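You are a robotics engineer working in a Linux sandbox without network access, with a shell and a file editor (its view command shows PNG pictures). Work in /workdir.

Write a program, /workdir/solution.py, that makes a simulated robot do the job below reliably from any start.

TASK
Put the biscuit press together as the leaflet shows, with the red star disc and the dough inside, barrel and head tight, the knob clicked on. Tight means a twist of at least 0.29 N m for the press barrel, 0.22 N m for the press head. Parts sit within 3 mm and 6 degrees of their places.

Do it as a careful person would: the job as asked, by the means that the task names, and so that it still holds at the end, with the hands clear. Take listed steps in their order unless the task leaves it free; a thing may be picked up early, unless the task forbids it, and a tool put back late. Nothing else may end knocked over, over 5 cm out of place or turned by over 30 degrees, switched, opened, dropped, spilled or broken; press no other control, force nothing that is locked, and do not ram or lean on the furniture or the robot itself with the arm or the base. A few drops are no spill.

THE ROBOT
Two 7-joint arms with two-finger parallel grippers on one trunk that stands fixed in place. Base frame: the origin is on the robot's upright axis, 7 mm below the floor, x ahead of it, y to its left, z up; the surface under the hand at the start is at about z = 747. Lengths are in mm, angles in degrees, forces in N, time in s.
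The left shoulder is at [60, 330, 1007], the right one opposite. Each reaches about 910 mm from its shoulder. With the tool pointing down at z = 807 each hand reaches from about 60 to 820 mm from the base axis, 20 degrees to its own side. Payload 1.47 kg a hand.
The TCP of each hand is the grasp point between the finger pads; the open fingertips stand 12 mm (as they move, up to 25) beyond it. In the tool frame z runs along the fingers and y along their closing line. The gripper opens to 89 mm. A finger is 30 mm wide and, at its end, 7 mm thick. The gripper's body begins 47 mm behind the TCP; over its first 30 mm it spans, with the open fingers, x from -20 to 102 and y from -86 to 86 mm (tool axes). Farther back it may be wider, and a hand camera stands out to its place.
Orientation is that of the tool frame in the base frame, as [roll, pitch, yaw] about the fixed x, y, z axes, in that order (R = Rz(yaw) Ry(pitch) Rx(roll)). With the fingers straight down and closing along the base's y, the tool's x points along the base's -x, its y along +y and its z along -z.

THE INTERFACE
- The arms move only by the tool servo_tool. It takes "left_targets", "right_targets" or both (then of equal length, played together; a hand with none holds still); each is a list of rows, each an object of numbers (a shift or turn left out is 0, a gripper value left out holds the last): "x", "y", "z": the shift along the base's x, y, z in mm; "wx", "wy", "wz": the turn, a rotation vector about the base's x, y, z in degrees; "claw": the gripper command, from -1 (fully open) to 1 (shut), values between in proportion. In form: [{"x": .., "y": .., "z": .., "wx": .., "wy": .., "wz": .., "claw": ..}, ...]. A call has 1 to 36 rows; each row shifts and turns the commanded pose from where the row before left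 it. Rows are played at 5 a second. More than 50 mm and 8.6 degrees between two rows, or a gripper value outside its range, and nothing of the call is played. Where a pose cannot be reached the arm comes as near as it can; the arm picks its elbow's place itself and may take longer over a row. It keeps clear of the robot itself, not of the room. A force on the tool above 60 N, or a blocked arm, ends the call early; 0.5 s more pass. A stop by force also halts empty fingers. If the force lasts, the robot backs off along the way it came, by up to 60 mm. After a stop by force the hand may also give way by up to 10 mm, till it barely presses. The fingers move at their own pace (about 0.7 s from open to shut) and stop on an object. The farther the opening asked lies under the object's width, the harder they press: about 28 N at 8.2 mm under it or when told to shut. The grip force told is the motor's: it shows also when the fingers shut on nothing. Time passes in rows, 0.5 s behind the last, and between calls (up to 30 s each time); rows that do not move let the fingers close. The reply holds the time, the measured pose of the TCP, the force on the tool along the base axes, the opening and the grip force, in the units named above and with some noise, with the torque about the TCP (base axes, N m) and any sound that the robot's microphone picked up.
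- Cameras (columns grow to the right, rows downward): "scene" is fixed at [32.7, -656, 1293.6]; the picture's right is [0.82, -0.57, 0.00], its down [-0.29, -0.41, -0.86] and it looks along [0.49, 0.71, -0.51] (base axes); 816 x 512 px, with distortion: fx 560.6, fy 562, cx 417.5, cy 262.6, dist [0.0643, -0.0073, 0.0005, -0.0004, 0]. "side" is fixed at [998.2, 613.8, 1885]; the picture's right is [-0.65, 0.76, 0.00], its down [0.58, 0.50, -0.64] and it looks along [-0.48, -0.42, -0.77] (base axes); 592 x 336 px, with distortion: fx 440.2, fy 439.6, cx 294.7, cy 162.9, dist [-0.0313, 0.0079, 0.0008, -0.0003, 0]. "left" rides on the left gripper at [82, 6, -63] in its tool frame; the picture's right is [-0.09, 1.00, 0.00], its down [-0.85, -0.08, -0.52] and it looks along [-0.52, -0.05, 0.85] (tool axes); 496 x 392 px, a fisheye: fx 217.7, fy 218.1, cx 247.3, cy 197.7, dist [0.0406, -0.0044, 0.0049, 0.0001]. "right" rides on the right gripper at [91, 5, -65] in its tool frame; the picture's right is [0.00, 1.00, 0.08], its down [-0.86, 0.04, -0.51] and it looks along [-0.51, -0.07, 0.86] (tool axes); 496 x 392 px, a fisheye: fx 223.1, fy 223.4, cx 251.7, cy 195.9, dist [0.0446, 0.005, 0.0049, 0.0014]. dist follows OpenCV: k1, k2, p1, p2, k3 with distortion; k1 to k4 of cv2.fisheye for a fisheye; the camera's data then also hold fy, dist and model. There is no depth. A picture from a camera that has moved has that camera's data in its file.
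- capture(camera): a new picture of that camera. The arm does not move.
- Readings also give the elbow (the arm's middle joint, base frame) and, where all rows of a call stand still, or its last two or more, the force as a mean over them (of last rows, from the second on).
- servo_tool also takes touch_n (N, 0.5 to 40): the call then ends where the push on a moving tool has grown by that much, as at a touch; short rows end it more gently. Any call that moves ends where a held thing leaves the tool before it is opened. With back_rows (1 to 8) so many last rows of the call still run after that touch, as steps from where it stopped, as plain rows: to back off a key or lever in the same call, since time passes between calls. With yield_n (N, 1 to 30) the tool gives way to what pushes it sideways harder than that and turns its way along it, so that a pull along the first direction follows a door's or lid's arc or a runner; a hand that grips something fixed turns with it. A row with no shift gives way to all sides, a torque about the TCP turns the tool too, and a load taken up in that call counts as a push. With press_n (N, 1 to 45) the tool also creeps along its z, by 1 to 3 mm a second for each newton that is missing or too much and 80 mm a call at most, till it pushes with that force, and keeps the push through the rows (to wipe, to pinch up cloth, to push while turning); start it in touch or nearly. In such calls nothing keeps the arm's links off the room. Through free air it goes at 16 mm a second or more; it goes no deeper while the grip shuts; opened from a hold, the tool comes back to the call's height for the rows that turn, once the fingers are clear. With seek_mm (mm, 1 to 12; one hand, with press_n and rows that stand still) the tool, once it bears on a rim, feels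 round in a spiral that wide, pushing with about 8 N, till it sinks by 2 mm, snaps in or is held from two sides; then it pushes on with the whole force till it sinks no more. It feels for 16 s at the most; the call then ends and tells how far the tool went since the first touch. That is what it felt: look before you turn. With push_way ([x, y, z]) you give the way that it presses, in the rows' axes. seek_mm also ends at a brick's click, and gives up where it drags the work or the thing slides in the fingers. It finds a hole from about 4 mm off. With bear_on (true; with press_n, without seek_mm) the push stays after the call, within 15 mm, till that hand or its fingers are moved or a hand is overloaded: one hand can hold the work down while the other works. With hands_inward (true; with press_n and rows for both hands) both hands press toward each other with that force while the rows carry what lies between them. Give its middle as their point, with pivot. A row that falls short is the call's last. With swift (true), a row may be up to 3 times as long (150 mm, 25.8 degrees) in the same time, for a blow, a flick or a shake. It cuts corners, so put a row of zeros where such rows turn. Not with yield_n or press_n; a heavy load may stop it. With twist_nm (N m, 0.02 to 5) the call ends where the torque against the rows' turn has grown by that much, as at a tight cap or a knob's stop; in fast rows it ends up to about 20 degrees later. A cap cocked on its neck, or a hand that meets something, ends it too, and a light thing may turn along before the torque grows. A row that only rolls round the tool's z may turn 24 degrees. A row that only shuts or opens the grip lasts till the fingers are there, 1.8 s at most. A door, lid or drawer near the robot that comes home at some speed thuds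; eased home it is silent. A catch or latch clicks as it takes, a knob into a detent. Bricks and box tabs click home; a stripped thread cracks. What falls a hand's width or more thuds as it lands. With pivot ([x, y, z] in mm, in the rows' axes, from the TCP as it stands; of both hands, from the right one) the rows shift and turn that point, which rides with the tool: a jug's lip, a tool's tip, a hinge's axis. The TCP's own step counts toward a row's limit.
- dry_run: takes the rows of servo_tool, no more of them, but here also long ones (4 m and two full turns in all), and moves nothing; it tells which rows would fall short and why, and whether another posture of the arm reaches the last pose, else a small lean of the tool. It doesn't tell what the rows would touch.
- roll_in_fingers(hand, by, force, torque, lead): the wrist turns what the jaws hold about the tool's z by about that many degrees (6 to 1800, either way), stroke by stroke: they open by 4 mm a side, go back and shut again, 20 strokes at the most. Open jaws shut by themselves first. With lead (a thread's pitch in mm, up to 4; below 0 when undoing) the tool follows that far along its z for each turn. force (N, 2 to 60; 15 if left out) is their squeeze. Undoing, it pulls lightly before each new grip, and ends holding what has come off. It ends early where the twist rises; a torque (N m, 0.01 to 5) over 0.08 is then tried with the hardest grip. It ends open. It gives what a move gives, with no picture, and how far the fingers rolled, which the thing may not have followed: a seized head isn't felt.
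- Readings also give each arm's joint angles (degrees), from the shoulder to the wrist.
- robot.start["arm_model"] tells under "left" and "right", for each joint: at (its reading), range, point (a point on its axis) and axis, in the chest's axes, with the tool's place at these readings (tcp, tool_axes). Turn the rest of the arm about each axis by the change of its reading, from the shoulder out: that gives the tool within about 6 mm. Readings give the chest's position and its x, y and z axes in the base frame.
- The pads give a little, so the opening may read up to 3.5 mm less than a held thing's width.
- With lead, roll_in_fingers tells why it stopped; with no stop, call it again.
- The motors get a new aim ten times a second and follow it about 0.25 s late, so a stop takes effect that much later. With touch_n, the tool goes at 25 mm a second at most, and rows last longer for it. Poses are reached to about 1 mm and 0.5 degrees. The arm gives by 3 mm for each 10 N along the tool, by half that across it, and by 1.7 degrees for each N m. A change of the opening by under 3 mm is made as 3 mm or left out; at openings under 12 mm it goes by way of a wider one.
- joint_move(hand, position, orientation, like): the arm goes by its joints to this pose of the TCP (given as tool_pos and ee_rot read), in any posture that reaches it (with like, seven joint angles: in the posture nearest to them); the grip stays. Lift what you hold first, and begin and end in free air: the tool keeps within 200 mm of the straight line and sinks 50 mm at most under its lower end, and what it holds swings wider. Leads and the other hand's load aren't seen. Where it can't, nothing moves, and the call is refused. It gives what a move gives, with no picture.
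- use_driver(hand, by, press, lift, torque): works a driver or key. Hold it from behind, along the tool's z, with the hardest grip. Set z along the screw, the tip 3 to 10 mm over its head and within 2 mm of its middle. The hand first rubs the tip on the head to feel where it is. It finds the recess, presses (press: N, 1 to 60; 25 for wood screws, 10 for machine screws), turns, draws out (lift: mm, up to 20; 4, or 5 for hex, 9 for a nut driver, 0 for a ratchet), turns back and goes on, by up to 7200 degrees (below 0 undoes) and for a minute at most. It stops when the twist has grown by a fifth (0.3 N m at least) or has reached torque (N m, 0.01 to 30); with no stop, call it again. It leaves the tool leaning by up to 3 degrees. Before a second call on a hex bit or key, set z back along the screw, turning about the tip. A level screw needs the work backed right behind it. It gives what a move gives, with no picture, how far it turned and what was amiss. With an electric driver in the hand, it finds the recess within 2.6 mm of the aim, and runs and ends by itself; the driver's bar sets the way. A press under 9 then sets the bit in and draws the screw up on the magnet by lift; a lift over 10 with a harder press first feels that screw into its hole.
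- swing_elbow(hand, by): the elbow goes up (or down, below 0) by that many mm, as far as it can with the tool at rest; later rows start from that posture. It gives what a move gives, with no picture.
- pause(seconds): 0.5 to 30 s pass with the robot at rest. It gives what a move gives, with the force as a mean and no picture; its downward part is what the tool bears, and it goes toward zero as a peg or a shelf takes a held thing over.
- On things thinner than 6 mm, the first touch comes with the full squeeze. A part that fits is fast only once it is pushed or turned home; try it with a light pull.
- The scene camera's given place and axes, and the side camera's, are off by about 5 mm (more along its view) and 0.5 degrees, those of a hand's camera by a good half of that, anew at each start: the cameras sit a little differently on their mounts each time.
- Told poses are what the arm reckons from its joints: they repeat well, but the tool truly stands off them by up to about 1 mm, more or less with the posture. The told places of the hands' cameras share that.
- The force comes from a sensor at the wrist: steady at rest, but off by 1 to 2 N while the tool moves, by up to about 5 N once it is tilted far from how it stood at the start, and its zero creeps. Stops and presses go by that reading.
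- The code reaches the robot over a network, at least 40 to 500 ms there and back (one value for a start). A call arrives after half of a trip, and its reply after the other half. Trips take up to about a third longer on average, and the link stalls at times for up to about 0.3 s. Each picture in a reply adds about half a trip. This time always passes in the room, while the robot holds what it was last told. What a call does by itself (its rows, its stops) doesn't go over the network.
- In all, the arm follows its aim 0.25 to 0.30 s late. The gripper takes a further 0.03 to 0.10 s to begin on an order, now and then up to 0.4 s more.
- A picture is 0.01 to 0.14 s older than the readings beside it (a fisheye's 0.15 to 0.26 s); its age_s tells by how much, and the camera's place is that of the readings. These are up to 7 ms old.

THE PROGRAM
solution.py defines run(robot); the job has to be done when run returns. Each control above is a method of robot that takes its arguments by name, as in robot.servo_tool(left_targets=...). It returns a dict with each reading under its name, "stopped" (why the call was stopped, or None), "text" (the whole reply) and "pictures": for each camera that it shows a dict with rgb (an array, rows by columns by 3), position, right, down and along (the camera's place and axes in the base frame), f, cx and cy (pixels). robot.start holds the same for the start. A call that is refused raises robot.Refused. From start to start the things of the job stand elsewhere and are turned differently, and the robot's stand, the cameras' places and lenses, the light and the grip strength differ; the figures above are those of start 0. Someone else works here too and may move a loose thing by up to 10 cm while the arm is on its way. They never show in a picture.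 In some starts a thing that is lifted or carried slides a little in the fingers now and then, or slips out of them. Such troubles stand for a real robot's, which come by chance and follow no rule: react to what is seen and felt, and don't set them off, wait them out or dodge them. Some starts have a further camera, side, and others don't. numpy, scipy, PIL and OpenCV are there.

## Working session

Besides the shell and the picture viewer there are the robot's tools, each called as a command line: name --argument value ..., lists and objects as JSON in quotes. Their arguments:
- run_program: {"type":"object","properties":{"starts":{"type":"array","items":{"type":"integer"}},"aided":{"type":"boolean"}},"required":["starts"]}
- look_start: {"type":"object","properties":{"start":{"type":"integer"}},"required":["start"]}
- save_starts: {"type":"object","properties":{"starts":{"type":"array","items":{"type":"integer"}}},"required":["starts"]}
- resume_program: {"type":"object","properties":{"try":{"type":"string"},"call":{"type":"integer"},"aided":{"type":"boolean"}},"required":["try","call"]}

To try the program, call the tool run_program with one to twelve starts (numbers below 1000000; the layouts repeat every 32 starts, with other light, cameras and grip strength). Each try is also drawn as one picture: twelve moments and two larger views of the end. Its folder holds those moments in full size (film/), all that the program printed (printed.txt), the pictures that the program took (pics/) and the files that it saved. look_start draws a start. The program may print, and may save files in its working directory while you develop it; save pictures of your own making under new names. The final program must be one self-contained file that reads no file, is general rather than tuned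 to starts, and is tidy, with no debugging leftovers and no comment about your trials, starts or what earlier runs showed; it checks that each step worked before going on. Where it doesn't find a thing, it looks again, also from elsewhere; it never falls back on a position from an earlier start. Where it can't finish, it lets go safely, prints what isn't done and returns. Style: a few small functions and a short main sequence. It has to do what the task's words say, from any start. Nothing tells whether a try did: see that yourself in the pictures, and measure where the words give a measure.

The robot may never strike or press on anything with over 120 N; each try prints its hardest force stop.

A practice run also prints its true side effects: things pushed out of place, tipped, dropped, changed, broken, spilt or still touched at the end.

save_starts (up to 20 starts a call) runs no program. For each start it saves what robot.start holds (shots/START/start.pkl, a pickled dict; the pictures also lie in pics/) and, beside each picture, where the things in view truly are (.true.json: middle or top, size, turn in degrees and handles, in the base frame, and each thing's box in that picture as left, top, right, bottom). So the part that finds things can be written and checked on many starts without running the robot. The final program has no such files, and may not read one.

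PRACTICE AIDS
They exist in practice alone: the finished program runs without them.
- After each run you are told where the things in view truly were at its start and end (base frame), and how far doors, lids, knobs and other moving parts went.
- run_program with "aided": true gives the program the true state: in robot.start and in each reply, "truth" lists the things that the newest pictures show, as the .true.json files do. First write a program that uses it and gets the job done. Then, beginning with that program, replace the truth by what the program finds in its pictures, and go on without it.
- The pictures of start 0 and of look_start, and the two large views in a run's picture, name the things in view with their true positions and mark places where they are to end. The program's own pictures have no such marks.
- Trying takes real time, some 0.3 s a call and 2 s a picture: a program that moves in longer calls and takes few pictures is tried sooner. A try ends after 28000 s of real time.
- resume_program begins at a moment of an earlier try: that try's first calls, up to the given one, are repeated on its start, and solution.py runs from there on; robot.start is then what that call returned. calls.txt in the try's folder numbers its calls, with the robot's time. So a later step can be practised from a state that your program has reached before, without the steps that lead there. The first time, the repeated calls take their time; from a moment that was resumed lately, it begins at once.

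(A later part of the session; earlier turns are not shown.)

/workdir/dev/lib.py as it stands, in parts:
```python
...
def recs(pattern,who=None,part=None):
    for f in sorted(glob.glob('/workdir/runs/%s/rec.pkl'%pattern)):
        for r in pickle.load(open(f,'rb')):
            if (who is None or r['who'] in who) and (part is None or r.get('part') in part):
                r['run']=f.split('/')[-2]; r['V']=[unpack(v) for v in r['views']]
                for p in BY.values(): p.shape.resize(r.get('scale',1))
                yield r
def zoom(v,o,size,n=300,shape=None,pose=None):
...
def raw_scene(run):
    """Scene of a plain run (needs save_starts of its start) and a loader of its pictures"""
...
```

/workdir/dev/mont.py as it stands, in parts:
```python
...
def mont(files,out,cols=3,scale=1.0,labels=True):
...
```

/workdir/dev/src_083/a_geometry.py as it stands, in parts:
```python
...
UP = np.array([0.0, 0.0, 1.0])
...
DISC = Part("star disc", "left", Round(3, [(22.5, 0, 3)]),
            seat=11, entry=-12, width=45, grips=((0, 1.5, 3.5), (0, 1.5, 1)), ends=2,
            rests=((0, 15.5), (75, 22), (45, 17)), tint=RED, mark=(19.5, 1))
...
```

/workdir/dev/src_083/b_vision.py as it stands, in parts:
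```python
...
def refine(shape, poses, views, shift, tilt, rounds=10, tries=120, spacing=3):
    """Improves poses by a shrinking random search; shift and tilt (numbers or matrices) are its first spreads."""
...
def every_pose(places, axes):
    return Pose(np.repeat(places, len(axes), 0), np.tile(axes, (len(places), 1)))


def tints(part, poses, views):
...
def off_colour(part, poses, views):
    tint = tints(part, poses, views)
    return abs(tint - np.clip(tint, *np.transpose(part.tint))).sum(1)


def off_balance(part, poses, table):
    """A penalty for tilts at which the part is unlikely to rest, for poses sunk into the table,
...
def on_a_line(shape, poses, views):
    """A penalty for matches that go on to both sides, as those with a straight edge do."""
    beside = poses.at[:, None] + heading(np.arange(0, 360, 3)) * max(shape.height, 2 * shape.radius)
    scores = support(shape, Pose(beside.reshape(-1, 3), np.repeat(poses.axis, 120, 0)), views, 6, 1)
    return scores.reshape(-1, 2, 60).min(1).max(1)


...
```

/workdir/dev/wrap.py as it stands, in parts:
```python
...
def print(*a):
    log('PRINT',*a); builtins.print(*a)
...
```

```bash
cd /workdir && head -c 28000 src/e_steps.py
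```

```text
# ----------------------------------------------------------------- looking

def go(scene, arm, goal):
    """Takes a hand to a pose; with a load, or on a short way, it goes no higher over things than it must."""
    if arm.part or arm.is_near(goal):
        way = arm.way_to(goal)
        arm.follow(*map(arm.raised, way, maximum_filter1d(scene.rises(arm, way), 3)), goal)
    arm.travel(goal)


def look(scene, arm):
    return scene.adjust([arm.look()])[0]


def look_around(scene, arm, tool):
    """Two pictures from either side of a pose, each from as low as the room allows."""
    goals, views = sorted((shifted(tool, y=y) for y in (-55, 55)), key=lambda goal: length(goal.at - arm.tool.at)), []
    for goal, rise in zip(goals, scene.rises(arm, goals)):
        go(scene, arm, arm.raised(goal, rise))
        views.append(look(scene, arm))
        arm.hide_load(views[-1])
    return views


def look_down(scene, arm, point, azimuth, height=110, back=30):
    """Two pictures of a point from above; back draws the camera over it."""
    arm.jaws(89)
    return look_around(scene, arm, shifted(Tool(point + UP * height, hand_axes(azimuth)), x=-back))


def find_again(scene, arm, part, place):
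    """Searches for a part round the place where it was last, then all over the table."""
    near = np.r_[arm.overhead(Tool(place, hand_axes(0))).at[:2], scene.table]
    views = [view for azimuth in (75, -15) for view in look_down(scene, arm, near, arm.side * azimuth, 170)]
    if scene.search(part, views) < SEEN + 0.15 or length(scene.loose[part].at - place) > 250:
        arm.park()
        for each in (arm,) if arm.other.busy else (arm, arm.other):
            views += scene.adjust(each.survey(lowest=320 * (BARREL in scene.built)))
        scene.search(part, views)


def find_press(scene, arm, views):
    """Notes where the press stands; if it seems to have been moved, it is looked at once more."""
    score, place = scene.locate(views, 0.05)
    if score < 0.15 or length(place - scene.press) > 15:
        score, place = scene.locate(views + look_around(scene, arm, arm.raised(arm.tool, 70)), 0.12)
    if score < 0.15:
        raise Setback("the press was not to be seen")
    scene.press = place


def check_press(scene, view):
    if length(scene.locate([view], 0.2)[1] - scene.press) > 15:
        raise Setback("the press was not where it had been")


def prod(arm, point, force):
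    """Presses lightly toward a point with shut fingers, and tells how far over it they stopped."""
    level = point + UP * fingertip(0)
    arm.travel(Tool(level + UP * 70, arm.tool.axes))
    arm.jaws(0)
    arm.feel(level - UP * 4, force)
    reached = arm.tool.at[2] - level[2]
    arm.move(level + UP * 70)
    return reached


def lies_inside(scene, arm, part, views):
    """Tells by colour and touch whether a part lies down in the press; if it hangs in the mouth, it is prodded."""
    def shows(places, leeway=0.1):
        return off_colour(part, every_pose(places, [UP]), views).min() < leeway

    # The ring and the dough only have to be told from the red disc under them.
    is_down, steps = shows([scene.seat(part).at], {DISC: 0.1, SEAL: 0.15, DOUGH: 0.3}[part]), range(-9, 10, 3)
    if part is DOUGH:
        if prod(arm, scene.top(BARREL) - UP * 12, 2.5) > 4:
            raise Setback("it hung in the barrel's mouth")
    elif (not is_down and shows(scene.top(FOOT) + grid(steps, steps, (-6, 0)))) or prod(arm, scene.top(DISC), 4) > 4:
        for way in heading(np.arange(0, 360, 60) + RANDOM.uniform(0, 60)):
            prod(arm, scene.top(DISC) + way * 21, 6)
        raise Setback("it lay askew")
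    return is_down


def is_seated(scene, arm, part, doubt=0):
    """Checks that a part sits in its place in the press; doubt asks for a clearer sight of it."""
    top = max(map(scene.top, scene.built), key=lambda point: point[2])
    views = look_down(scene, arm, top, arm.side * 75, *((110, 90) if part in INNER else (70, 0)))
    find_press(scene, arm, views)
    if part in INNER:
        return lies_inside(scene, arm, part, views)
    shown = {PLUNGER: ROD, BARREL: TUBE}.get(part, part)
    seat = scene.seat(shown)
    pose = confirm(shown, seat, views, 1.5, doubt + (0.1 if part is PLUNGER else 0.22))
    return bool(pose) and length(pose.at - seat.at) < 9.5 and angle(pose.axis, UP) < 18


# ------------------------------------------------------------ moving parts

def grasps(part, pose, ends, width, grips):
    for axis, (rank, (lean, under, beyond)), side, roll, room in product(
            (pose.axis, -pose.axis)[:ends], enumerate(grips), (1, -1), range(0, 360, 15), (16, 7)):
        axes = part.shape.frames(axis, UP + [1e-3, 0, 0]).T @ hand_axes(roll, side * lean)
        tool = shifted(Tool(pose.at + axis * (part.shape.height / 2 - under), axes), z=beyond - fingertip(width))
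        cost = 2 * rank + 4 * (side < 0) + (room < 10) + 20 * abs(axes[2, 1])
        if axes[2, 2] < -0.55 and (lean or side > 0) and side * lean < 130:
            yield Option(cost, tool, (width + room, width))


def plan_grasp(scene, arm, part):
    """A grasp with which the part can be stood upright or, failing that, one across its thick end."""
    pose, (radius, bottom, top) = scene.loose[part], part.shape.drums[0]
    across = tuple((lean, (part.shape.height - bottom - top) / 2, 4) for lean in (105, 90, 125, 75, 140))
    for width, grips in (part.width * scene.scale, part.grips), (2 * radius, across + OVERTURNED_GRIPS):
        grasp = scene.choose(arm, grasps(part, pose, scene.ends[part], width, grips), part, margin=-2)
        if grasp:
            return grasp
    scene.bumps = []
    find_again(scene, arm, part, pose.at)
    raise Setback("there was no room to take it")


def examine(scene, part, views):
    """A loose part's exact pose, even if it has toppled where it stood, or None if it is not there."""
    guess, steps = scene.loose[part], range(-18, 19, 6)
    places = np.r_[guess.at[:2], scene.table] + grid(steps, steps, (0, BOARD_HEIGHT))
    score, other = search(part, places, views, [], [])
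    fits, scores = refine(part.shape, every_pose([guess.at], [guess.axis] * 3), views, 2.5, 5)
    if score > max(SEEN, *(scores - doubts(part, fits, views, scene.table))) + 0.07:
        scene.note(part, other)
    pose = confirm(part, scene.loose[part], views, least=SEEN + 0.05)
    if pose and part.tint is RED and off_colour(part, every_pose([pose.at], [pose.axis]), views)[0] > 0.15:
        return None
    return pose


def pick(scene, arm, part):
    """Finds a part's exact pose, makes sure from close by that it is still there, and lifts it."""
    arm.jaws(89)
    views = look_around(scene, arm, shifted(plan_grasp(scene, arm, part).tool, x=-30, z=-100))
    pose = examine(scene, part, views)
    if pose:
        scene.loose[part] = pose
        _, tool, (opening, width) = plan_grasp(scene, arm, part)
        arm.jaws(opening)
        go(scene, arm, arm.raised(shifted(tool, z=-100), 0))
        arm.move(shifted(tool, z=-45).at)
        pose = confirm(part, pose, [look(scene, arm)], 1)
    if pose is None or length(pose.at - scene.loose[part].at) > 5:
        arm.move(arm.tool.at + UP * 60)
        scene.missed[part].append(scene.loose[part].at)
        find_again(scene, arm, part, scene.loose[part].at)
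        raise Setback("it was not where it had been")
    lies_flat = part in (DISC, SEAL) and pose.at[2] < scene.table + BOARD_HEIGHT + 8
    blocked = arm.feel(tool.at - UP * 8 * lies_flat, 4) and (tool.at - arm.tool.at) @ tool.axes[:, 2] > 4
    arm.held, arm.taken_at = in_hand(arm.tool, scene.loose[part], scene.ends[part]), arm.tool
    if blocked or not arm.grip(width, soft=part in (DOUGH, SEAL)):
        hindered = arm.read("opening") > width
        arm.jaws(opening)
        arm.move(shifted(tool, z=-60).at)
        if hindered:
            scene.bumps.append(tool.at + hand_boxes(opening)[[0, 3]].mean(2) @ tool.axes.T)
        else:
            find_again(scene, arm, part, pose.at)
        raise Setback("the fingers did not get round it")
    arm.part, scene.bumps = part, []
    del scene.loose[part]
    arm.move(shifted(tool, z=-10).at + UP * 35, step=10)


def put_down(scene, arm, tool):
    go(scene, arm, Tool(tool.at + UP * 25, tool.axes))
    arm.feel(tool.at - UP * 8)
    scene.loose[arm.part] = in_room(arm.tool, arm.held)
    arm.release()


def lay_down(scene, arm):
    """Puts the held part down in a free place where it can be taken afresh by its top."""
    part = arm.part
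    tilt, middle = (0, part.shape.height / 2) if can_stand(part, arm.held) and part is not BARREL else part.rests[-1]
    at, axes = holding(arm.held, 0 * UP, 0, tilt)
    middle = max(middle, -(at + corners(hand_boxes(arm.read("opening") + 13)) @ axes.T)[..., 2].min())

    def options(site):
        for tool in (holding(arm.held, site, azimuth, tilt) for azimuth in range(0, 360, 30)):
            again = scene.choose(arm, grasps(part, in_room(tool, arm.held), 1, part.width, part.grips))
            if again:
                yield Option(again.cost, tool, [arm.read("opening") + 13])

    sites = scene.area(300, 760, scene.boards[1].at[1] - 200, scene.boards[0].at[1] + 100, middle, 25)
    sites = sorted(sites[scene.depth(sites) > -85], key=lambda at: length(at[:2] - [540, arm.side * 240]))
    ways = (scene.choose(arm, options(site)) for site in sites
            if scene.is_free(site, max(part.shape.height / 2, part.shape.radius) + 25))
    nearest = list(islice(filter(None, ways), 6))
    if not nearest:
        raise Unfinished(f"there is no free place for the {part.name}")
    put_down(scene, arm, min(nearest, key=lambda way: way.cost).tool)


def check_hold(arm, view):
    """Notes how the held part has slid between the pads: it mostly goes up or down, and its distance is hard to see."""
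    expected, seen = in_room(arm.tool, arm.held), arm.part._replace(shape=copy(arm.part.shape))
    if arm.part is DOUGH:
        seen.shape.squash = min(arm.read("opening") / (2 * DOUGH.shape.radius), 1)

    def belief(pose):
        return support(seen.shape, every_pose([pose.at], [pose.axis]), [view], 2)[0] - angle(pose.axis, expected.axis) / 200

    closing = arm.tool.axes[:, 1]
    fits = [confirm(seen, Pose(expected.at, turn(closing, swing) @ expected.axis), [view],
                    2.5 * np.eye(3) - 2 * np.outer(closing, closing)) for swing in (0, -20, 20)]
    fits = [pose for pose in fits if pose and belief(pose) > SEEN]
    if fits:
        pose = max(fits, key=lambda each: belief(each) - length(each.at - expected.at) / 100)
        likely, blurred = np.diag([4, 4, 25]), unit(pose.at - view.eye) * min(250 / seen.shape.height, 7)
        slide = likely @ np.linalg.solve(likely + np.outer(blurred, blurred) + np.eye(3) / 2, pose.at - expected.at)
        axis = pose.axis if angle(pose.axis, expected.axis) > 4 else expected.axis
        arm.held = in_hand(arm.tool, Pose(expected.at + slide, axis))
    else:
        arm.check_load()
    arm.hide_load(view)


def hover(scene, arm, target):
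    """Brings the held part upright over a part of the press, and tells the hand's azimuth."""
    def over(height, azimuth):
        return holding(arm.held, scene.top(target) + UP * (arm.part.shape.height / 2 + height), azimuth)

    options = (Option(0, over(0, azimuth), [arm.read("opening") + 13]) for azimuth in range(0, 360, 15))
    option = scene.choose(arm, options, *scene.built)
    if option is None:
        raise Unfinished("there is no room for the hand over the press")
    azimuth = hand_azimuth(option.tool.axes)
    at, axes = over(30, azimuth)
    aside = heading(azimuth) * 100 * max(arm.held.axis[0], 0)  # lets a camera over the load see past it
    views = look_around(scene, arm, Tool(at - aside, axes))
    find_press(scene, arm, views)
    if arm.part is KNOB:  # the other hand hides the press and may lean the rod
        score, rod = best_fit(ROD.shape, scene.seat(ROD), views, np.diag([1.5, 1.5, 4]), 1.5)
        if score > 0.3:
            scene.press[:2] = (rod.at + rod.axis * ROD.shape.height / 2)[:2]
    go(scene, arm, over(25, azimuth))
    view = look(scene, arm)
    check_hold(arm, view)
    check_press(scene, view)
    return azimuth


def sink(arm, level, offset, depth):
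    """Lowers the hand at an offset from a pose till its load bears, and tells how far under the pose it is."""
    over = np.clip(arm.tool.at[2] - level.at[2] + 6, 6, 25)
    arm.travel(Tool(level.at + offset + UP * over, level.axes))
    arm.feel(level.at + offset - UP * depth)
    return level.at[2] - arm.tool.at[2]


def hook_in(arm, level, out):
    """Dips the tilted barrel's edge into the foot ring, centres the ring by drawing it along,
    rights the barrel, and tells how deep it then sinks."""
    hinge = np.cross(UP, out)
    rim = level.at - UP * sink(arm, level, hinge * 6, 12)
    if length(rim - level.at) > 10:
        return -np.inf
    edge = level.axes @ arm.held.at + out * BARREL.shape.radius - UP * (BARREL.shape.height / 2 - 5)
    pivot = turn(hinge, 20) @ edge
    dipped = rim + edge - pivot - out * 6 - UP * 5
    arm.move(arm.tool.at + UP * 12)
    arm.follow(Tool(dipped + UP * 10, turn(hinge, 20) @ level.axes))
    if arm.feel(dipped):
        return -np.inf
    arm.play(rows_for(out * 10, 0 * hinge, 1.5) + rows_for(out * 1.5 + UP * 3, -20 * hinge, 0.3), pivot=pivot.tolist())
    arm.feel(arm.tool.at - UP * 7)
    return rim[2] - arm.tool.at[2]


def enter_foot(scene, arm, level, out):
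    """Sets the held barrel into the foot ring, and tells whether it met the thread."""
    weight = arm.weigh()
    for _ in range(2):
        sunk = hook_in(arm, level, out)
        if sunk > 5.5:  # the barrel's ends look alike, but one of them sinks past the thread
            arm.held, scene.ends[BARREL] = Pose(arm.held.at, -arm.held.axis), 1
            return False
        if sunk > BARREL.entry:
            return True
        arm.move(arm.tool.at + UP * 8, step=8)
        if sunk > -3 and arm.weigh() > weight + 0.7:  # the ring hangs on the thread
            return arm.feel(arm.tool.at - UP * 14)
    return False


def is_on_rod(scene, arm):
    """Feels by a wiggle whether the held knob has the rod in its bore; if so, notes how high it sits."""
    aside, forces = arm.tool.axes[:, 1] * 2.5, []
    for shift in UP * 3 + aside, -2 * aside, aside:
        arm.play(rows_for(shift, 0 * UP, 10) + [STILL] * 3)
        forces.append(arm.read("ft_force"))
    if length((forces[0] - forces[1])[:2]) < 1.5:
        return False
    arm.feel(arm.tool.at - UP * 12, 4)
    scene.shift_plunger(in_room(arm.tool, arm.held).at[2] - scene.seat(KNOB).at[2])
    return True


def insert(scene, arm, target):
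    """Lowers the held part into or over a part of the press, feeling round where it catches."""
    part, azimuth = arm.part, hover(scene, arm, target)
    meeting = scene.top(target) + UP * part.shape.height / 2
    level, depth = holding(arm.held, meeting, azimuth), meeting[2] - scene.seat(part).at[2] + 18
    if part is BARREL:
        is_in = enter_foot(scene, arm, level, -heading(azimuth))
    else:
        is_in = any(sink(arm, level, offset, depth) > part.entry and (part is not KNOB or is_on_rod(scene, arm))
                    for offset in (PROBES[:2] if part in INNER else PROBES))
    if not is_in:
        arm.move(np.r_[arm.tool.at[:2], level.at[2] + 30], step=8)
        lay_down(scene, arm)
        raise Setback("it did not fit that way")
    arm.release()


def fetcher(scene, arms, part):
    """The arm that is to bring a part; the other one makes room."""
    arm = next((arm for arm in arms.values() if arm.part), None)
    if arm is None:
        leaning = scene.loose[part].at[1] + 170 * SIDES.get(part.hand, 0)
        arm = arms["left" if leaning > 0 and not arms["left"].busy else "right"]
    if not arm.other.busy:
        arm.other.park()
    return arm


def fit(scene, arms, part, target):
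    """Fetches a part and puts it in its place."""
    arm, doubt = fetcher(scene, arms, part), 0
    try:
        if not arm.part:
            pick(scene, arm, part)
        if not can_stand(part, arm.held):
            lay_down(scene, arm)
            raise Setback("it was laid down to be taken by its top")
        insert(scene, arm, target)
    except Slipped as slip:
        print(f"the {part.name}: {slip}")
        doubt = 0.17
    place = arm.tool.at
    scene.built.append(part)
    if persist(f"look at the {part.name}", lambda: is_seated(scene, arm, part, doubt)):
        return
    scene.loose[part] = scene.seat(scene.built.pop())
    find_again(scene, arm, part, place)
    raise Setback("it was not in its place")


def persist(name, attempt, tries=14):
    """Repeats an attempt till it succeeds."""
    for _ in range(tries):
        try:
            return attempt()
        except Setback as setback:
            print(f"{name}: {setback}")
    raise Unfinished(f"{tries} attempts failed")


# ---------------------------------------------------------------- screwing

def holds(arm, site):
    """Ways for the left hand to steady the foot ring, with its camera just over the table."""
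    for rank, azimuth in enumerate((110, 120, 100, 170, 185)):
        axes = hand_axes(azimuth, 45)
        height = max(35.5, 17 - axes[2] @ arm.lens)
        yield Option(rank / 2, Tool(site + heading(azimuth) * (50 - height) + UP * height, axes), [72])


def choose_site(scene, arms):
    """Where both hands can work on the press: under the foot ring if that will do."""
    foot, middle = scene.loose[FOOT], (scene.boards[0].at + scene.boards[1].at) / 2

    def stretch(site):
        return max(length((site - arm.shoulder)[:2]) for arm in arms.values())

    def is_workable(site):
        left = arms["left"]
        return scene.is_free(site, 62, FOOT) and scene.choose(left, holds(left, site), FOOT, BARREL, margin=5)

    here = np.r_[foot.at[:2], scene.table]
    sites = scene.area(middle[0] - 60, middle[0] + 120, middle[1] - 160, middle[1] + 160, step=20)
    sites = [here] * bool(stretch(here) < 590) + sorted(sites[sites[:, 0] > 420], key=stretch)
    site = next(filter(is_workable, sites), None)
    if site is None:
        raise Unfinished("there is no free place to build the press")
    return site


def stand_foot(scene, arms):
    arm = fetcher(scene, arms, FOOT)
    try:
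        if not arm.part:
            scene.press = choose_site(scene, arms)
            if length(scene.loose[FOOT].at - scene.seat(FOOT).at) > 6:
                pick(scene, arm, FOOT)
        if arm.part:
            put_down(scene, arm, holding(arm.held, scene.seat(FOOT).at, arm.side * 75))
    except Slipped:
        scene.loose[FOOT] = Pose(arm.tool.at, UP)
    pose = confirm(FOOT, scene.seat(FOOT), look_down(scene, arm, scene.top(FOOT), arm.side * 75))
    if pose is None or length(pose.at - scene.seat(FOOT).at) > 8 or angle(pose.axis, UP) > 8:
        find_again(scene, arm, FOOT, scene.loose[FOOT].at)
        raise Setback("it was not in its place")
    del scene.loose[FOOT]
    scene.press[:2], scene.built = pose.at[:2], [FOOT]


def steady(scene, arm):
    """Takes hold of the foot ring from the side."""
    hold = scene.choose(arm, holds(arm, scene.press), *scene.built)
    if hold is None:
        raise Unfinished("there is no room to steady the foot ring")
    arm.jaws(72)
    offset = hold.tool.at - scene.press
    find_press(scene, arm, look_around(scene, arm, shifted(hold.tool, x=-30, z=-130)))
    tool = Tool(scene.press + offset, hold.tool.axes)
    if length(tool.at - hold.tool.at) > 15:
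        raise Setback("the press was not where it had been")
    arm.move(shifted(tool, z=-130).at, shifted(tool, z=-50).at)
    check_press(scene, look(scene, arm))
    arm.take(tool, FOOT.width * scene.scale)


def take_top(scene, arm, part, azimuth):
    """Grips the top of a part of the press from above."""
    find_press(scene, arm, look_down(scene, arm, scene.top(part), azimuth, 70, 0))
    width = part.width * scene.scale
    grip = Tool(scene.top(part) + UP * (fingertip(width) - 12), hand_axes(azimuth))
    arm.travel(shifted(grip, z=-25))
    check_press(scene, look(scene, arm))
    arm.jaws(width + 12)
    arm.take(grip, width)


def run_down(arm, width):
    """Turns a part in strokes short enough to miss the other hand, and tells whether the twist rose."""
    for _ in range(24):
        snug = arm.play([{"wz": -9, "z": -0.075}] * 6, twist_nm=0.14)
        arm.play([claw(width + 11)] + [{"wz": 18}] * 3 * (not snug))
        if snug:
            return True
        if not arm.grip(width):
            raise Setback("the fingers did not get round it")
    return False


def tighten(arm, width, torque):
    """Turns a snug part on in small steps, and tells the twist that it took."""
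    arm.play([STILL] * 3)
    zero, twist = arm.read("moment")[2], 0
    arm.grip(width)
    for _ in range(54):
        arm.play([{"wz": -1}, STILL, STILL])
        twist = arm.read("moment")[2] - zero
        if twist > torque:
            break
    return twist


def screw(scene, arms, part, target, torque):
    """Sets a part on and screws it tight with the right hand while the left one steadies the press."""
    left, right, width = arms["left"], arms["right"], part.width * scene.scale
    if part not in scene.built:
        persist(f"set the {part.name} on", lambda: fit(scene, arms, part, target))
    right.park()
    try:
        steady(scene, left)
        azimuth = hand_azimuth(left.tool.axes) % 360 - 180 + 27
        take_top(scene, right, part, azimuth)
        if not run_down(right, width):
            scene.loose[part], scene.ends[part] = Pose(scene.seat(scene.built.pop()).at, -UP), 1
            raise Setback("the thread did not take, so it has to be turned over")
        scene.lift[part.name] = 0
        right.follow(Tool(right.tool.at, hand_axes(azimuth)))
        twist = tighten(right, width, 1.5 * torque)
    finally:
        right.release()
        right.park()
        left.release(130)
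        left.park()
    if twist < 1.15 * torque or not is_seated(scene, right, part):
        raise Setback(f"it was not home and tight at a twist of {twist:.2f} N m")
    print(f"The {part.name} took a twist of {twist:.2f} N m.")


# ---------------------------------------------------------------- the knob

def hold_rod(scene, left, right):
    """Lifts the plunger off the dough and hands its rod to the left hand, which will back it."""
    take_top(scene, right, ROD, 0)
    options = (Option(rank, Tool(scene.seat(ROD).at + UP * 4 + heading(azimuth) * 10, hand_axes(azimuth, 80)), [30])
               for rank, azimuth in enumerate((100, 115, 85, 170)))
    hold = scene.choose(left, options, *scene.built)
    if hold is None:
        raise Unfinished("there is no room to hold the rod")
    left.travel(shifted(hold.tool, z=-110))
    left.jaws(30)
    try:
        right.move(right.tool.at + UP * 38, step=10)
        left.move(shifted(hold.tool, z=-35).at)
        left.take(hold.tool, ROD.width * scene.scale)
    except Setback:
        left.release(110)
        right.feel(right.tool.at - UP * 38)
        raise
    finally:
        right.release()
    scene.shift_plunger(38)


def click(scene, arm):
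    """Pushes on the knob in short, ever brisker strokes till it snaps on or the rod has slid through the other hand."""
    top = scene.top(KNOB) + UP * fingertip(0)
    arm.travel(Tool(top + UP * 10, arm.tool.axes))
    arm.jaws(0)
    arm.feel(top - UP * 30)
    for stroke in [20, 22, 25, 29, 33, 37] + [40] * 6:
        arm.play([{"z": stroke - 12}, STILL, STILL, {"z": -stroke}, STILL, STILL, {"z": 16}, STILL])
        snapped = "snap" in str(arm.readings.get("heard"))
        arm.feel(top - UP * 30)
        if snapped or top[2] - arm.tool.at[2] > scene.lift[KNOB.name] - 16:
            break
    scene.shift_plunger(arm.tool.at[2] - top[2])
    arm.move(top + UP * 10)


def take_knob_off(scene, left, right):
    """Lays the loose knob aside and lets go of the rod, so that it can be held afresh."""
    right.part, right.busy = KNOB, False
    scene.loose[KNOB] = scene.seat(scene.built.pop())
    scene.lift.clear()
    left.release(110)
    left.park()
    right.move(right.tool.at + UP * 30, step=10)
    lay_down(scene, right)


def fasten_knob(scene, arms):
    """Clicks the knob on, tries it with a light pull, and lets the plunger down on the dough by it."""
    left, right = arms["left"], arms["right"]
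    if not left.busy:
        persist("hold the rod", lambda: hold_rod(scene, left, right))
    if KNOB not in scene.built:
        persist("set the knob on", lambda: fit(scene, arms, KNOB, ROD))
    click(scene, right)
    persist("grip the knob", lambda: take_top(scene, right, KNOB, 0))
    start, right.held = right.tool.at, in_hand(right.tool, scene.seat(KNOB))
    if not right.feel(start + UP * 8, 3):
        take_knob_off(scene, left, right)
        raise Setback("it came off at a light pull")
    left.release(110)
    right.feel(start - UP * (scene.lift[KNOB.name] + 10), 2)
    right.release()
    left.park()
    scene.lift.clear()


def inspect(scene, arms):
    if not is_seated(scene, arms["right"], KNOB):
        raise Setback("the knob was not seen in its place")


# ----------------------------------------------------------------- the job

STEPS = (("stand the foot ring up", stand_foot),
         ("put the star disc in", fit, DISC, FOOT),
         ("put the sealing ring in", fit, SEAL, FOOT),
         ("screw the barrel on", screw, BARREL, FOOT, 0.29),
         ("put the dough in", fit, DOUGH, BARREL),
         ("put the plunger in", fit, PLUNGER, BARREL),
         ("screw the head on", screw, HEAD, ROD, 0.22),
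         ("put the collar on", fit, COLLAR, ROD),
         ("click the knob on", fasten_knob),
         ("check the press", inspect))


def withdraw(scene, arm):
    """Puts back what the hand carries, lets go and gets clear."""
    try:
        if arm.part:
            put_down(scene, arm, arm.taken_at)
        elif arm.busy:
            arm.release(100)
        arm.park()
    except (Setback, arm.robot.Refused) as setback:
        print(f"The {arm.hand} hand did not get clear: {setback}.")


def run(robot):
    readings = dict(robot.start)
    arms = {hand: Arm(robot, hand, readings) for hand in SIDES}
    left, right = arms.values()
    left.other, right.other = right, left
    scene, to_do = None, list(STEPS)
    try:
        right.park()
        scene = Scene(left.survey() + right.survey())
        while to_do:
            name, step, *arguments = to_do[0]
            persist(name, lambda: step(scene, arms, *arguments))
            del to_do[0]
        print("The press is put together.")
    except (Setback, Unfinished, robot.Refused) as failure:
        print(f"Stopped, as {failure}. Not done: {', '.join(name for name, *_ in to_do)}.")
    withdraw(scene, right)
    withdraw(scene, left)
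```

```bash
cd /workdir && cat dev/lib.py && cat dev/mk.sh && cat dev/pics.py && cat dev/pz.py && ls dev && ls runs/086_start211/pics | head -60
```

```text
import pickle,glob,time,sys,warnings,os
exec(open('/workdir/src/a_geometry.py').read()+open('/workdir/src/b_vision.py').read())
np.set_printoptions(precision=1,suppress=True,linewidth=200)
TN={'foot ring':'press foot ring','barrel':'press barrel','dough':'dough log','head':'press head','collar':'stop collar','knob':'plunger knob'}
def loadv(f):
    d=pickle.load(open(f,'rb')); tr=d['truth']
    V=[View(c,c['hand'],Tool(c['p'],c['R']),c['o']) for c in d['views']]
    if 'cal' not in d:
        d['cal']=calibrate(V,740); pickle.dump(d,open(f,'wb'))
    tz,err=d['cal']
    top=grid(np.arange(420,800,10),np.arange(-500,500,10),[tz])[None]
    white={h:np.ma.median(np.ma.concatenate([(lambda c:c-c[:,1:2])(v.colours(top)[0]) for v in V if v.hand==h]),0).data for h in err}
    for v in V: v.correct(err[v.hand],white[v.hand])
    return V,tz,tr
from mont import mont
BY={p.name:p for p in PARTS}; BY["rod"]=ROD
def unpack(d):
    v=View.__new__(View); v.picture=d['picture']; v.hand=d['hand']; v.tool=Tool(*d['tool']); v.eye=d['eye']; v.axes=d['axes']; v.white=d['white']; v.rgb=v.picture['rgb'].astype(np.float32)
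    v.free=np.unpackbits(d['free'])[:v.rgb.shape[0]*v.rgb.shape[1]].reshape(v.rgb.shape[:2]).astype(np.float32); v.fields={}
    return v
def recs(pattern,who=None,part=None):
    for f in sorted(glob.glob('/workdir/runs/%s/rec.pkl'%pattern)):
        for r in pickle.load(open(f,'rb')):
            if (who is None or r['who'] in who) and (part is None or r.get('part') in part):
                r['run']=f.split('/')[-2]; r['V']=[unpack(v) for v in r['views']]
                for p in BY.values(): p.shape.resize(r.get('scale',1))
                yield r
def zoom(v,o,size,n=300,shape=None,pose=None):
    d=unit(np.array(o)-v.eye); ex=unit(np.cross(v.axes[1],d)); ey=np.cross(d,ex)
    a,b=np.meshgrid(*[(np.arange(n)-n/2+.5)*size/n]*2)
    im=cv2.remap(v.rgb,*v.pixels(o+a[...,None]*ex+b[...,None]*ey),cv2.INTER_CUBIC)
    im=np.clip(255*(np.clip(im,0,255)/255)**.75,0,255).astype(np.uint8)[:,:,::-1].copy()
    if shape:
        F=shape.frames(pose.axis,v.eye-pose.at); eye=F@(v.eye-pose.at); E=shape.edges(3,length(eye[:2])+1)
        at,al,f,s=E.transpose(1,0,2); seen=((eye-at)*f).sum(1)>=0; seen|=((eye-at)*s).sum(1)>=0
        P=pose.at+at[seen]@F-v.eye; P=P/(P@d)[:,None]*length(o-v.eye)
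        for x,y in zip(P@ex,P@ey): cv2.circle(im,(int((x/size+.5)*n),int((y/size+.5)*n)),1,(0,255,0),-1)
    return im
def offline(run,k=None):
    """Scene + fake arms from a run's survey"""
    g=globals(); exec(''.join(open('/workdir/src/%s.py'%n).read() for n in('c_scene','d_arm','e_steps')),g)
    r=next(recs(run,['survey']))
    V=[View(v.picture,v.hand,v.tool,89) for v in r['V']]
    S=Scene(V)
    class R: start=pickle.load(open('/workdir/shots/%d/start.pkl'%(k or 0),'rb'))
    rd=dict(R.start); A={h:Arm(R,h,rd) for h in SIDES}
    return S,A,r['truth'],V
def raw_views(run,ns,like):
    """Views of a plain run's pictures, calibrated as in the dev run `like` of the same start"""
    import json
    R=list(recs(like,['survey','pick'])); out=[]
    for n in ns:
        f=glob.glob('/workdir/runs/%s/pics/%03d_*.png'%(run,n))[0]; hand=f.split('_')[-1][:-4]
        ref=next(v for v in R[0]['V'] if v.hand==hand); p=json.load(open(f[:-3]+'json')); p['rgb']=cv2.imread(f)[:,:,::-1]
        ax=lambda p:np.array([p[k] for k in('right','down','along')],float)
        M=ax(p).T@ax(ref.picture); mv=lambda x:M@(x-ref.picture['position'])+p['position']
        v=View(p,hand,Tool(mv(ref.tool.at),M@ref.tool.axes),89); v.eye=mv(ref.eye); v.axes=ref.axes@M.T; v.white=ref.white; out.append(v)
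    return out,R[-1]['table']
def raw_scene(run):
    """Scene of a plain run (needs save_starts of its start) and a loader of its pictures"""
    import json
    g=globals(); exec(''.join(open('/workdir/src/%s.py'%n).read() for n in('c_scene','d_arm')),g)
    class R: start=pickle.load(open('/workdir/shots/%s/start.pkl'%run.split('start')[1],'rb'))
    A={h:Arm(R,h,dict(R.start)) for h in SIDES}; ax=lambda p:np.array([p[k] for k in('right','down','along')],float)
    def load(n):
        f=glob.glob('/workdir/runs/%s/pics/%03d_*.png'%(run,n))[0]; hand=f.split('_')[-1][:-4]
        ref=R.start['pictures'][hand]; p=json.load(open(f[:-3]+'json')); p['rgb']=cv2.imread(f)[:,:,::-1]; M=ax(p).T@ax(ref); t=A[hand].tool
        return View(p,hand,Tool(M@(t.at-ref['position'])+p['position'],M@t.axes),89)
    ns=sorted({int(os.path.basename(f).split('_')[0]) for f in glob.glob('/workdir/runs/%s/pics/*.png'%run)})[1:17]
    S=Scene([load(n) for n in ns])
    return S,A,lambda *ns:S.adjust([load(n) for n in ns])
cd /workdir; cat src/*.py dev/wrap.py > solution.py; python3 -m pyflakes solution.py 2>/dev/null | head; python3 -c "import solution"; wc -l src/*.py | tail -1
import cv2,glob,sys,json,re
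from mont import mont
run,a,cnt=sys.argv[1],int(sys.argv[2]),int(sys.argv[3])
fs=sorted((int(re.findall(r'(\d+)_\w+\.png',f)[0]),f) for f in glob.glob('/workdir/runs/%s/pics/*.png'%run))
ims=[]
for n,f in [x for x in fs if x[0]>=a][:cnt]:
    im=cv2.imread(f); cv2.putText(im,str(n),(5,20),0,.7,(0,255,255),2); ims.append(cv2.resize(im,None,fx=.8,fy=.8,interpolation=cv2.INTER_AREA))
    print(n,json.load(open(f[:-3]+'json')).get('position'))
mont(ims,'/workdir/v/s.png',3)
# zoom of raw run pictures round a point: run first count x y z size
from lib import *
import json,re
run,a,cnt=sys.argv[1],int(sys.argv[2]),int(sys.argv[3]); o=np.array(sys.argv[4:7],float); size=float(sys.argv[7])
fs=sorted((int(re.findall(r'(\d+)_\w+\.png',f)[0]),f) for f in glob.glob('/workdir/runs/%s/pics/*.png'%run))
ims=[]
for n,f in [x for x in fs if x[0]>=a][:cnt]:
    p=json.load(open(f[:-3]+'json')); p['rgb']=cv2.imread(f)[:,:,::-1]; p.setdefault('f',p.get('fx'))
    v=View(p,'right',Tool(np.array(p['position'])+UP*500,np.eye(3)),89)
    if length(v.eye-o)>300: continue
    im=zoom(v,o,size,280); cv2.putText(im,str(n),(5,20),0,.7,(0,255,255),2); ims.append(im)
mont(ims,'/workdir/v/s.png',4)
b1.py
b10.py
b2.py
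b3.py
b4.py
b5.py
b6.py
b7.py
b8.py
b9.py
base.py
blob.py
cal1.py
cam.py
e1.py
e10.py
e11.py
e12.py
e13.py
e14.py
e2.py
e3.py
e4.py
e5.py
e6.py
e7.py
e8.py
e9.py
ed.py
final_081.py
final_083.py
final_084.py
force.py
kin.py
lg.sh
lib.py
log.sh
mk.sh
mk7.sh
model12.py
mont.py
p1.py
p10.py
p11.py
p12.py
p13.py
p14.py
p15.py
p16.py
p17.py
p18.py
p19.py
p2.py
p20.py
p21.py
p22.py
p23.py
p24.py
p25.py
p26.py
p27.py
p3.py
p4.py
p5.py
p6.py
p7.py
p8.py
p9.py
pics.py
prep.py
pz.py
q1.py
q2.py
show.py
src_051
src_053
src_063
src_066
src_069
src_073
src_077
src_079
src_083
t1.py
t10.py
t11.py
t12.py
t13.py
t14.py
t15.py
t16.py
t17.py
t18.py
t19.py
t2.py
t20.py
t21.py
t22.py
t23.py
t24.py
t25.py
t26.py
t27.py
t28.py
t29.py
t3.py
t30.py
t31.py
t32.py
t33.py
t34.py
t35.py
t36.py
t37.py
t38.py
t4.py
t5.py
t6.py
t7.py
t8.py
t9.py
taps.sh
truths.py
ul.sh
wrap.py
wrap0.py
000_left.json
000_left.png
000_right.json
000_right.png
000_scene.json
000_scene.png
000_side.json
000_side.png
006_left.json
006_left.png
009_left.json
009_left.png
013_left.json
013_left.png
016_left.json
016_left.png
020_left.json
020_left.png
024_left.json
024_left.png
028_left.json
028_left.png
031_left.json
031_left.png
038_right.json
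038_right.png
041_right.json
041_right.png
045_right.json
045_right.png
048_right.json
048_right.png
052_right.json
052_right.png
055_right.json
055_right.png
059_right.json
059_right.png
063_right.json
063_right.png
071_right.json
071_right.png
075_right.json
075_right.png
083_right.json
083_right.png
099_right.json
099_right.png
102_right.json
102_right.png
111_left.json
111_left.png
115_left.json
115_left.png
120_left.json
120_left.png
123_left.json
123_left.png
129_left.json
129_left.png
```

save_starts --starts '[211]'

```text
shots/211: start.pkl, pics/000_scene.true.json, pics/000_right.true.json, pics/000_left.true.json, pics/000_side.true.json
```

```bash
cd /workdir/dev && cat > r1.py <<'E'
from lib import *
import lib
S,A,L=raw_scene('086_start211')
np.set_printoptions(precision=2)
print('table',S.table,S.scale,S.whites)
for p,q in S.loose.items(): print(p.name,q)
print(S.spares,S.boards)
V=L(6,9,13,16,20,24,28,31)
P=every_pose(np.array([[520,252,773.],[514,191,773],[521,308,773]]),[UP])
P,sc=refine(DISC.shape,P,V,2,3)
print(P,sc); print(tints(DISC,P,V)); print(off_colour(DISC,P,V),off_balance(DISC,P,S.table),on_a_line(DISC.shape,P,V))
mont([zoom(v,np.array([520,252,773.]),220,300) for v in V],'/workdir/v/s.png',4)
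E
python3 r1.py
```

```text
table 742.5373755252119 0.97 {'left': array([ 0.06,  0.  , -0.16], dtype=float32), 'right': array([ 0.09,  0.  , -0.09], dtype=float32)}
star disc Pose(at=array([520.8 , 307.64, 772.58]), axis=array([-0.07, -0.09,  0.99]))
knob Pose(at=array([ 455.37, -388.84,  769.87]), axis=array([0.05, 0.02, 1.  ]))
sealing ring Pose(at=array([595.39, 199.47, 771.98]), axis=array([ 0.06, -0.09,  0.99]))
dough Pose(at=array([421.7 , 150.18, 767.77]), axis=array([ 0.  , -0.02,  1.  ]))
foot ring Pose(at=array([ 497.03, -124.79,  753.98]), axis=array([ 0.03, -0.01,  1.  ]))
head Pose(at=array([ 531.29, -328.94,  763.99]), axis=array([ 0.09, -0.04,  0.99]))
collar Pose(at=array([ 578.94, -226.24,  748.79]), axis=array([ 0.04, -0.04,  1.  ]))
plunger Pose(at=array([ 547.54, -472.2 ,  807.58]), axis=array([0.  , 0.02, 1.  ]))
barrel Pose(at=array([391.3 , 476.1 , 773.17]), axis=array([0.13, 0.96, 0.24]))
[array([517.54, 249.73, 772.58]), array([524.06, 365.55, 772.58])] [Pose(at=array([606.35, 244.58, 757.54]), axis=array([0.06, 1.  , 0.  ])), Pose(at=array([ 498.15, -380.63,  757.54]), axis=array([0.34, 0.94, 0.  ]))]
Pose(at=array([[519.59, 251.33, 772.36],
       [514.54, 190.21, 772.39],
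       [520.75, 307.56, 771.93]]), axis=array([[-0.01,  0.03,  1.  ],
       [ 0.01, -0.06,  1.  ],
       [ 0.02, -0.05,  1.  ]])) [1.15 1.12 1.52]
[[ 1.1  -0.04 -0.17]
 [-0.4   0.56 -0.01]
 [ 0.24  0.88 -0.07]]
[0.   0.9  0.26] [0. 0. 0.] [0.25 0.05 0.08]
```

View /workdir/v/s.png

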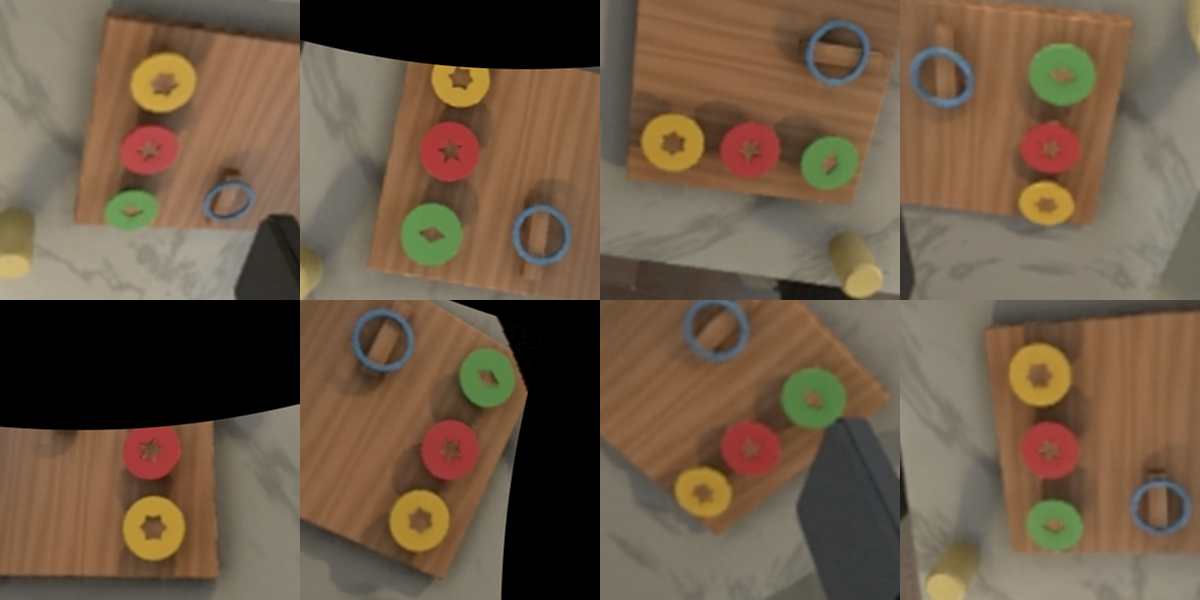

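```bash
cd /workdir/dev && ls ../runs/*/rec.pkl | wc -l && ls ../runs/*/rec.pkl | sed 's/.*runs.//;s/_.*//' | uniq -c | tr '\n' ' ' && cat wrap.py | head -90 && cat > r2.py <<'E'
from lib import *
np.set_printoptions(precision=2)
seen=set(); rows=[]
for pat in ('06[6-9]_*','07*','08*'):
  for r in recs(pat,['survey']):
    if r['run'] in seen: continue
    seen.add(r['run'])
    print(r['run'],r.keys(),str(r['truth'])[:600]); break
  break
E
python3 r2.py
```

```text
165
      2 025       2 026       2 027       4 029       4 031       4 034       4 037       8 043       4 047       6 050       8 051      10 052       1 053       6 054       2 055       2 056       1 057       1 058       1 059       1 060       1 061       1 062       8 063       2 064      10 065      11 066       4 068       8 069       8 071       8 072       8 073       4 076       8 077       2 078       8 079       1 082 
# ---- dev wrapper
import builtins,pickle,traceback,time,sys
np.set_printoptions(precision=1,suppress=True,linewidth=250)
class D: t=0; truth={}; n=0; rec=[]; scene=None; last={}; scores=[]
def log(*a):
    with open('log.txt','a') as f: builtins.print('%4d %3.0f'%(D.n,D.t),*a,file=f)
def print(*a):
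    log('PRINT',*a); builtins.print(*a)
TN={'foot ring':'press foot ring','barrel':'press barrel','dough':'dough log','head':'press head','collar':'stop collar','knob':'plunger knob','rod':'plunger'}
def true(part):
    t=D.truth.get(TN.get(part.name,part.name))
    if t: return np.array(t['centre'])+UP*(D.scene.scale if D.scene else 1)*(39.2*(part is ROD)+15.75*(part is TUBE)),t['tilt']
    return np.full(3,np.nan),-1
class Spy:
    def __init__(s,r): s._r=r; s.start=r.start; s.Refused=r.Refused
    def __getattr__(s,k):
        def f(**a):
            try: r=getattr(s._r,k)(**a)
            except s.Refused as e: D.n+=1; log('REFUSED',k,str(e)[:200],a if k=='joint_move' else ''); raise
            D.n+=1; D.t=r.get('time_s',D.t); D.truth.update({t['name']:t for t in r.get('truth') or []})
            if k!='capture':
                D.last=r
                ex={k:v for k,v in r.items() if not k.startswith(('left_','right_','chest','stop')) and k not in('text','truth','pictures','time_s') and 'joints allow' not in k}
                h=a.get('hand') or ('left' if 'left_targets' in a else 'right')
                st=(r['stopped'] or '').replace('the force on the tool changed by as much as was asked','TOUCH').split('; the commanded')[0].replace('stopped in ','')
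                D.st=st.split('TOUCH')[-1]
                if ex or (st and 'TOUCH' not in st): log('    ',k[:5],h,r[h+'_tool_pos'],'F',r[h+'_ft_force'],st[:160],str(ex or '')[:200])
            return r
        return f
def spy(name,after,owner=None):
    orig=getattr(owner,name) if owner else globals()[name]
    def f(*a,**k):
        r=orig(*a,**k); after(r,*a,**k); return r
    setattr(owner,name,f) if owner else globals().__setitem__(name,f)
def pack(v): return dict(picture={k:(np.asarray(x,np.uint8) if k=='rgb' else x) for k,x in v.picture.items()},hand=v.hand,tool=tuple(v.tool),eye=v.eye,axes=v.axes,white=v.white,free=np.packbits(v.free>0))
def _confirm(r,part,guess,views,*a,**k):
    T,tilt=true(part); who=sys._getframe(2).f_code.co_name
    p=r or guess; P=Pose(p.at[None],p.axis[None])
    log('  see' if r else '  UNSEEN',who,part.name,'s %.2f'%support(part.shape,P,views,2)[0],'oc %.2f'%off_colour(part,P,views)[0],'d',p.at-guess.at,'err',p.at-T,'tilt %.0f/%d'%(angle(p.axis,UP),tilt))
    D.rec.append(dict(n=D.n,who=who,part=part.name,guess=tuple(guess),views=[pack(v) for v in views],true=T,tilt=tilt,scale=D.scene.scale,table=D.scene.table,result=r and tuple(r)))
spy('confirm',_confirm)
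def _oc(r,part,poses,views):
    if sys._getframe(2).f_code.co_name=='shows' and len(poses.at)==1:
        log('  colour',part.name,'oc %.2f'%r[0],(tints(part,poses,views)[0]*100).round(),'err',poses.at[0]-true(part)[0],true(part)[1])
        D.rec.append(dict(n=D.n,who='colour',part=part.name,guess=(poses.at[0],UP),views=[pack(v) for v in views],true=true(part)[0],tilt=true(part)[1],scale=D.scene.scale,table=D.scene.table,result=None))
        if LENIENT: r[0]=0
LENIENT=False
spy('off_colour',_oc)
def _scene(r,s,views):
    D.scene=s; log('scene table %.1f scale %.2f'%(s.table,s.scale),s.errors,'true table',(D.truth.get('disc stand') or {}).get('foot_top_z'))
    D.rec.append(dict(who='survey',views=[pack(v) for v in views],truth=dict(D.truth)))
    for p,q in s.loose.items(): log('   ',p.name,q.at,q.at-true(p)[0],'tilt %.0f/%d'%(angle(q.axis,UP),true(p)[1]))
spy('__init__',_scene,Scene)
def _search(r,s,part,views):
    if D.scene:
        log('  SEARCH',part.name,len(views),'%.2f'%r,s.loose[part].at,s.loose[part].at-true(part)[0],'tilt %.0f/%d'%(angle(s.loose[part].axis,UP),true(part)[1]))
        D.rec.append(dict(n=D.n,who='search',part=part.name,views=[pack(v) for v in views],true=true(part)[0],tilt=true(part)[1],scale=s.scale,table=s.table))
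spy('search',_search,Scene)
def _locate(r,s,views,trust):
    who=sys._getframe(3).f_code.co_name; T=true(FOOT)[0]
    log('  press',who,len(views),'%.2f'%r[0],'d',(r[1]-s.press)[:2],'err',(r[1]-T)[:2],*(('rod',(true(ROD)[0]-T)[:2],true(ROD)[1]) if PLUNGER in s.built else ()))
    D.rec.append(dict(n=D.n,who='press',by=who,built=[p.name for p in s.built],lift=dict(s.lift),press=s.press.copy(),views=[pack(v) for v in views],true=T,scale=s.scale,table=s.table,found=r[1]))
spy('locate',_locate,Scene)
def _choose(r,s,arm,options,*ig,**k):
    if r and sys._getframe(2).f_code.co_name!='options': log('  choose',sys._getframe(2).f_code.co_name,'cost %.1f'%r.cost,r.tool.at,'x',r.tool.axes[:,0],'z',r.tool.axes[:,2],np.array(r.openings),'gaps',np.sort(s.gaps(r.tool,np.concatenate(list(map(hand_boxes,r.openings))),s.obstacles(*ig)))[:3])
spy('choose',_choose,Scene)
spy('grip',lambda r,s,w,**k:(r and sys._getframe(2).f_code.co_name=='run_down') or log('  grip',r,'%.1f'%w,s.read('opening'),s.read('gripper_force')),Arm)
def _feel(r,s,at,*a,**k):
    log('  feel',r,D.st,'short',s.tool.at-at,*(('held err',in_room(s.tool,s.held).at-true(s.part)[0],true(s.part)[1]) if s.part else ()))
spy('feel',_feel,Arm)
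spy('is_folded_back',lambda r,s,g:r and log('  FOLDED',s.read('joint angles')),Arm)
spy('hook_in',lambda r,*a:log('  hook depth %.1f'%r))
def _play(r,s,rows,**k):
    who=sys._getframe(2).f_code.co_name
    y=lambda n:(D.truth.get(n) or {}).get('yaw',0)
    if who=='tighten' or (who=='run_down' and r): log('  turn',who,'M',(s.read('moment')*100),'F',s.read('ft_force'),'z %.1f'%s.tool.at[2],'yaws',y('press foot ring'),(y('press barrel')-y('press foot ring'))%360,(y('press head')-y('press barrel'))%360)
    if who=='click': log('  tap',rows[-2],true(KNOB)[0]-true(ROD)[0],true(ROD),D.last['left_tool_pos'],s.read('ft_force'))
spy('play',_play,Arm)
_run=run
def run(robot):
    t=time.time()
    try: _run(Spy(robot))
    except Exception: log(' | '.join(l.strip() for l in traceback.format_exc().splitlines() if 'File' in l or not l.startswith(' '))[-400:]); builtins.print('CRASH',traceback.format_exc().splitlines()[-1])
    log('END real %.0f'%(time.time()-t)); pickle.dump(D.rec,open('rec.pkl','wb'))
066_start120 dict_keys(['who', 'views', 'truth', 'run', 'V']) {}
```

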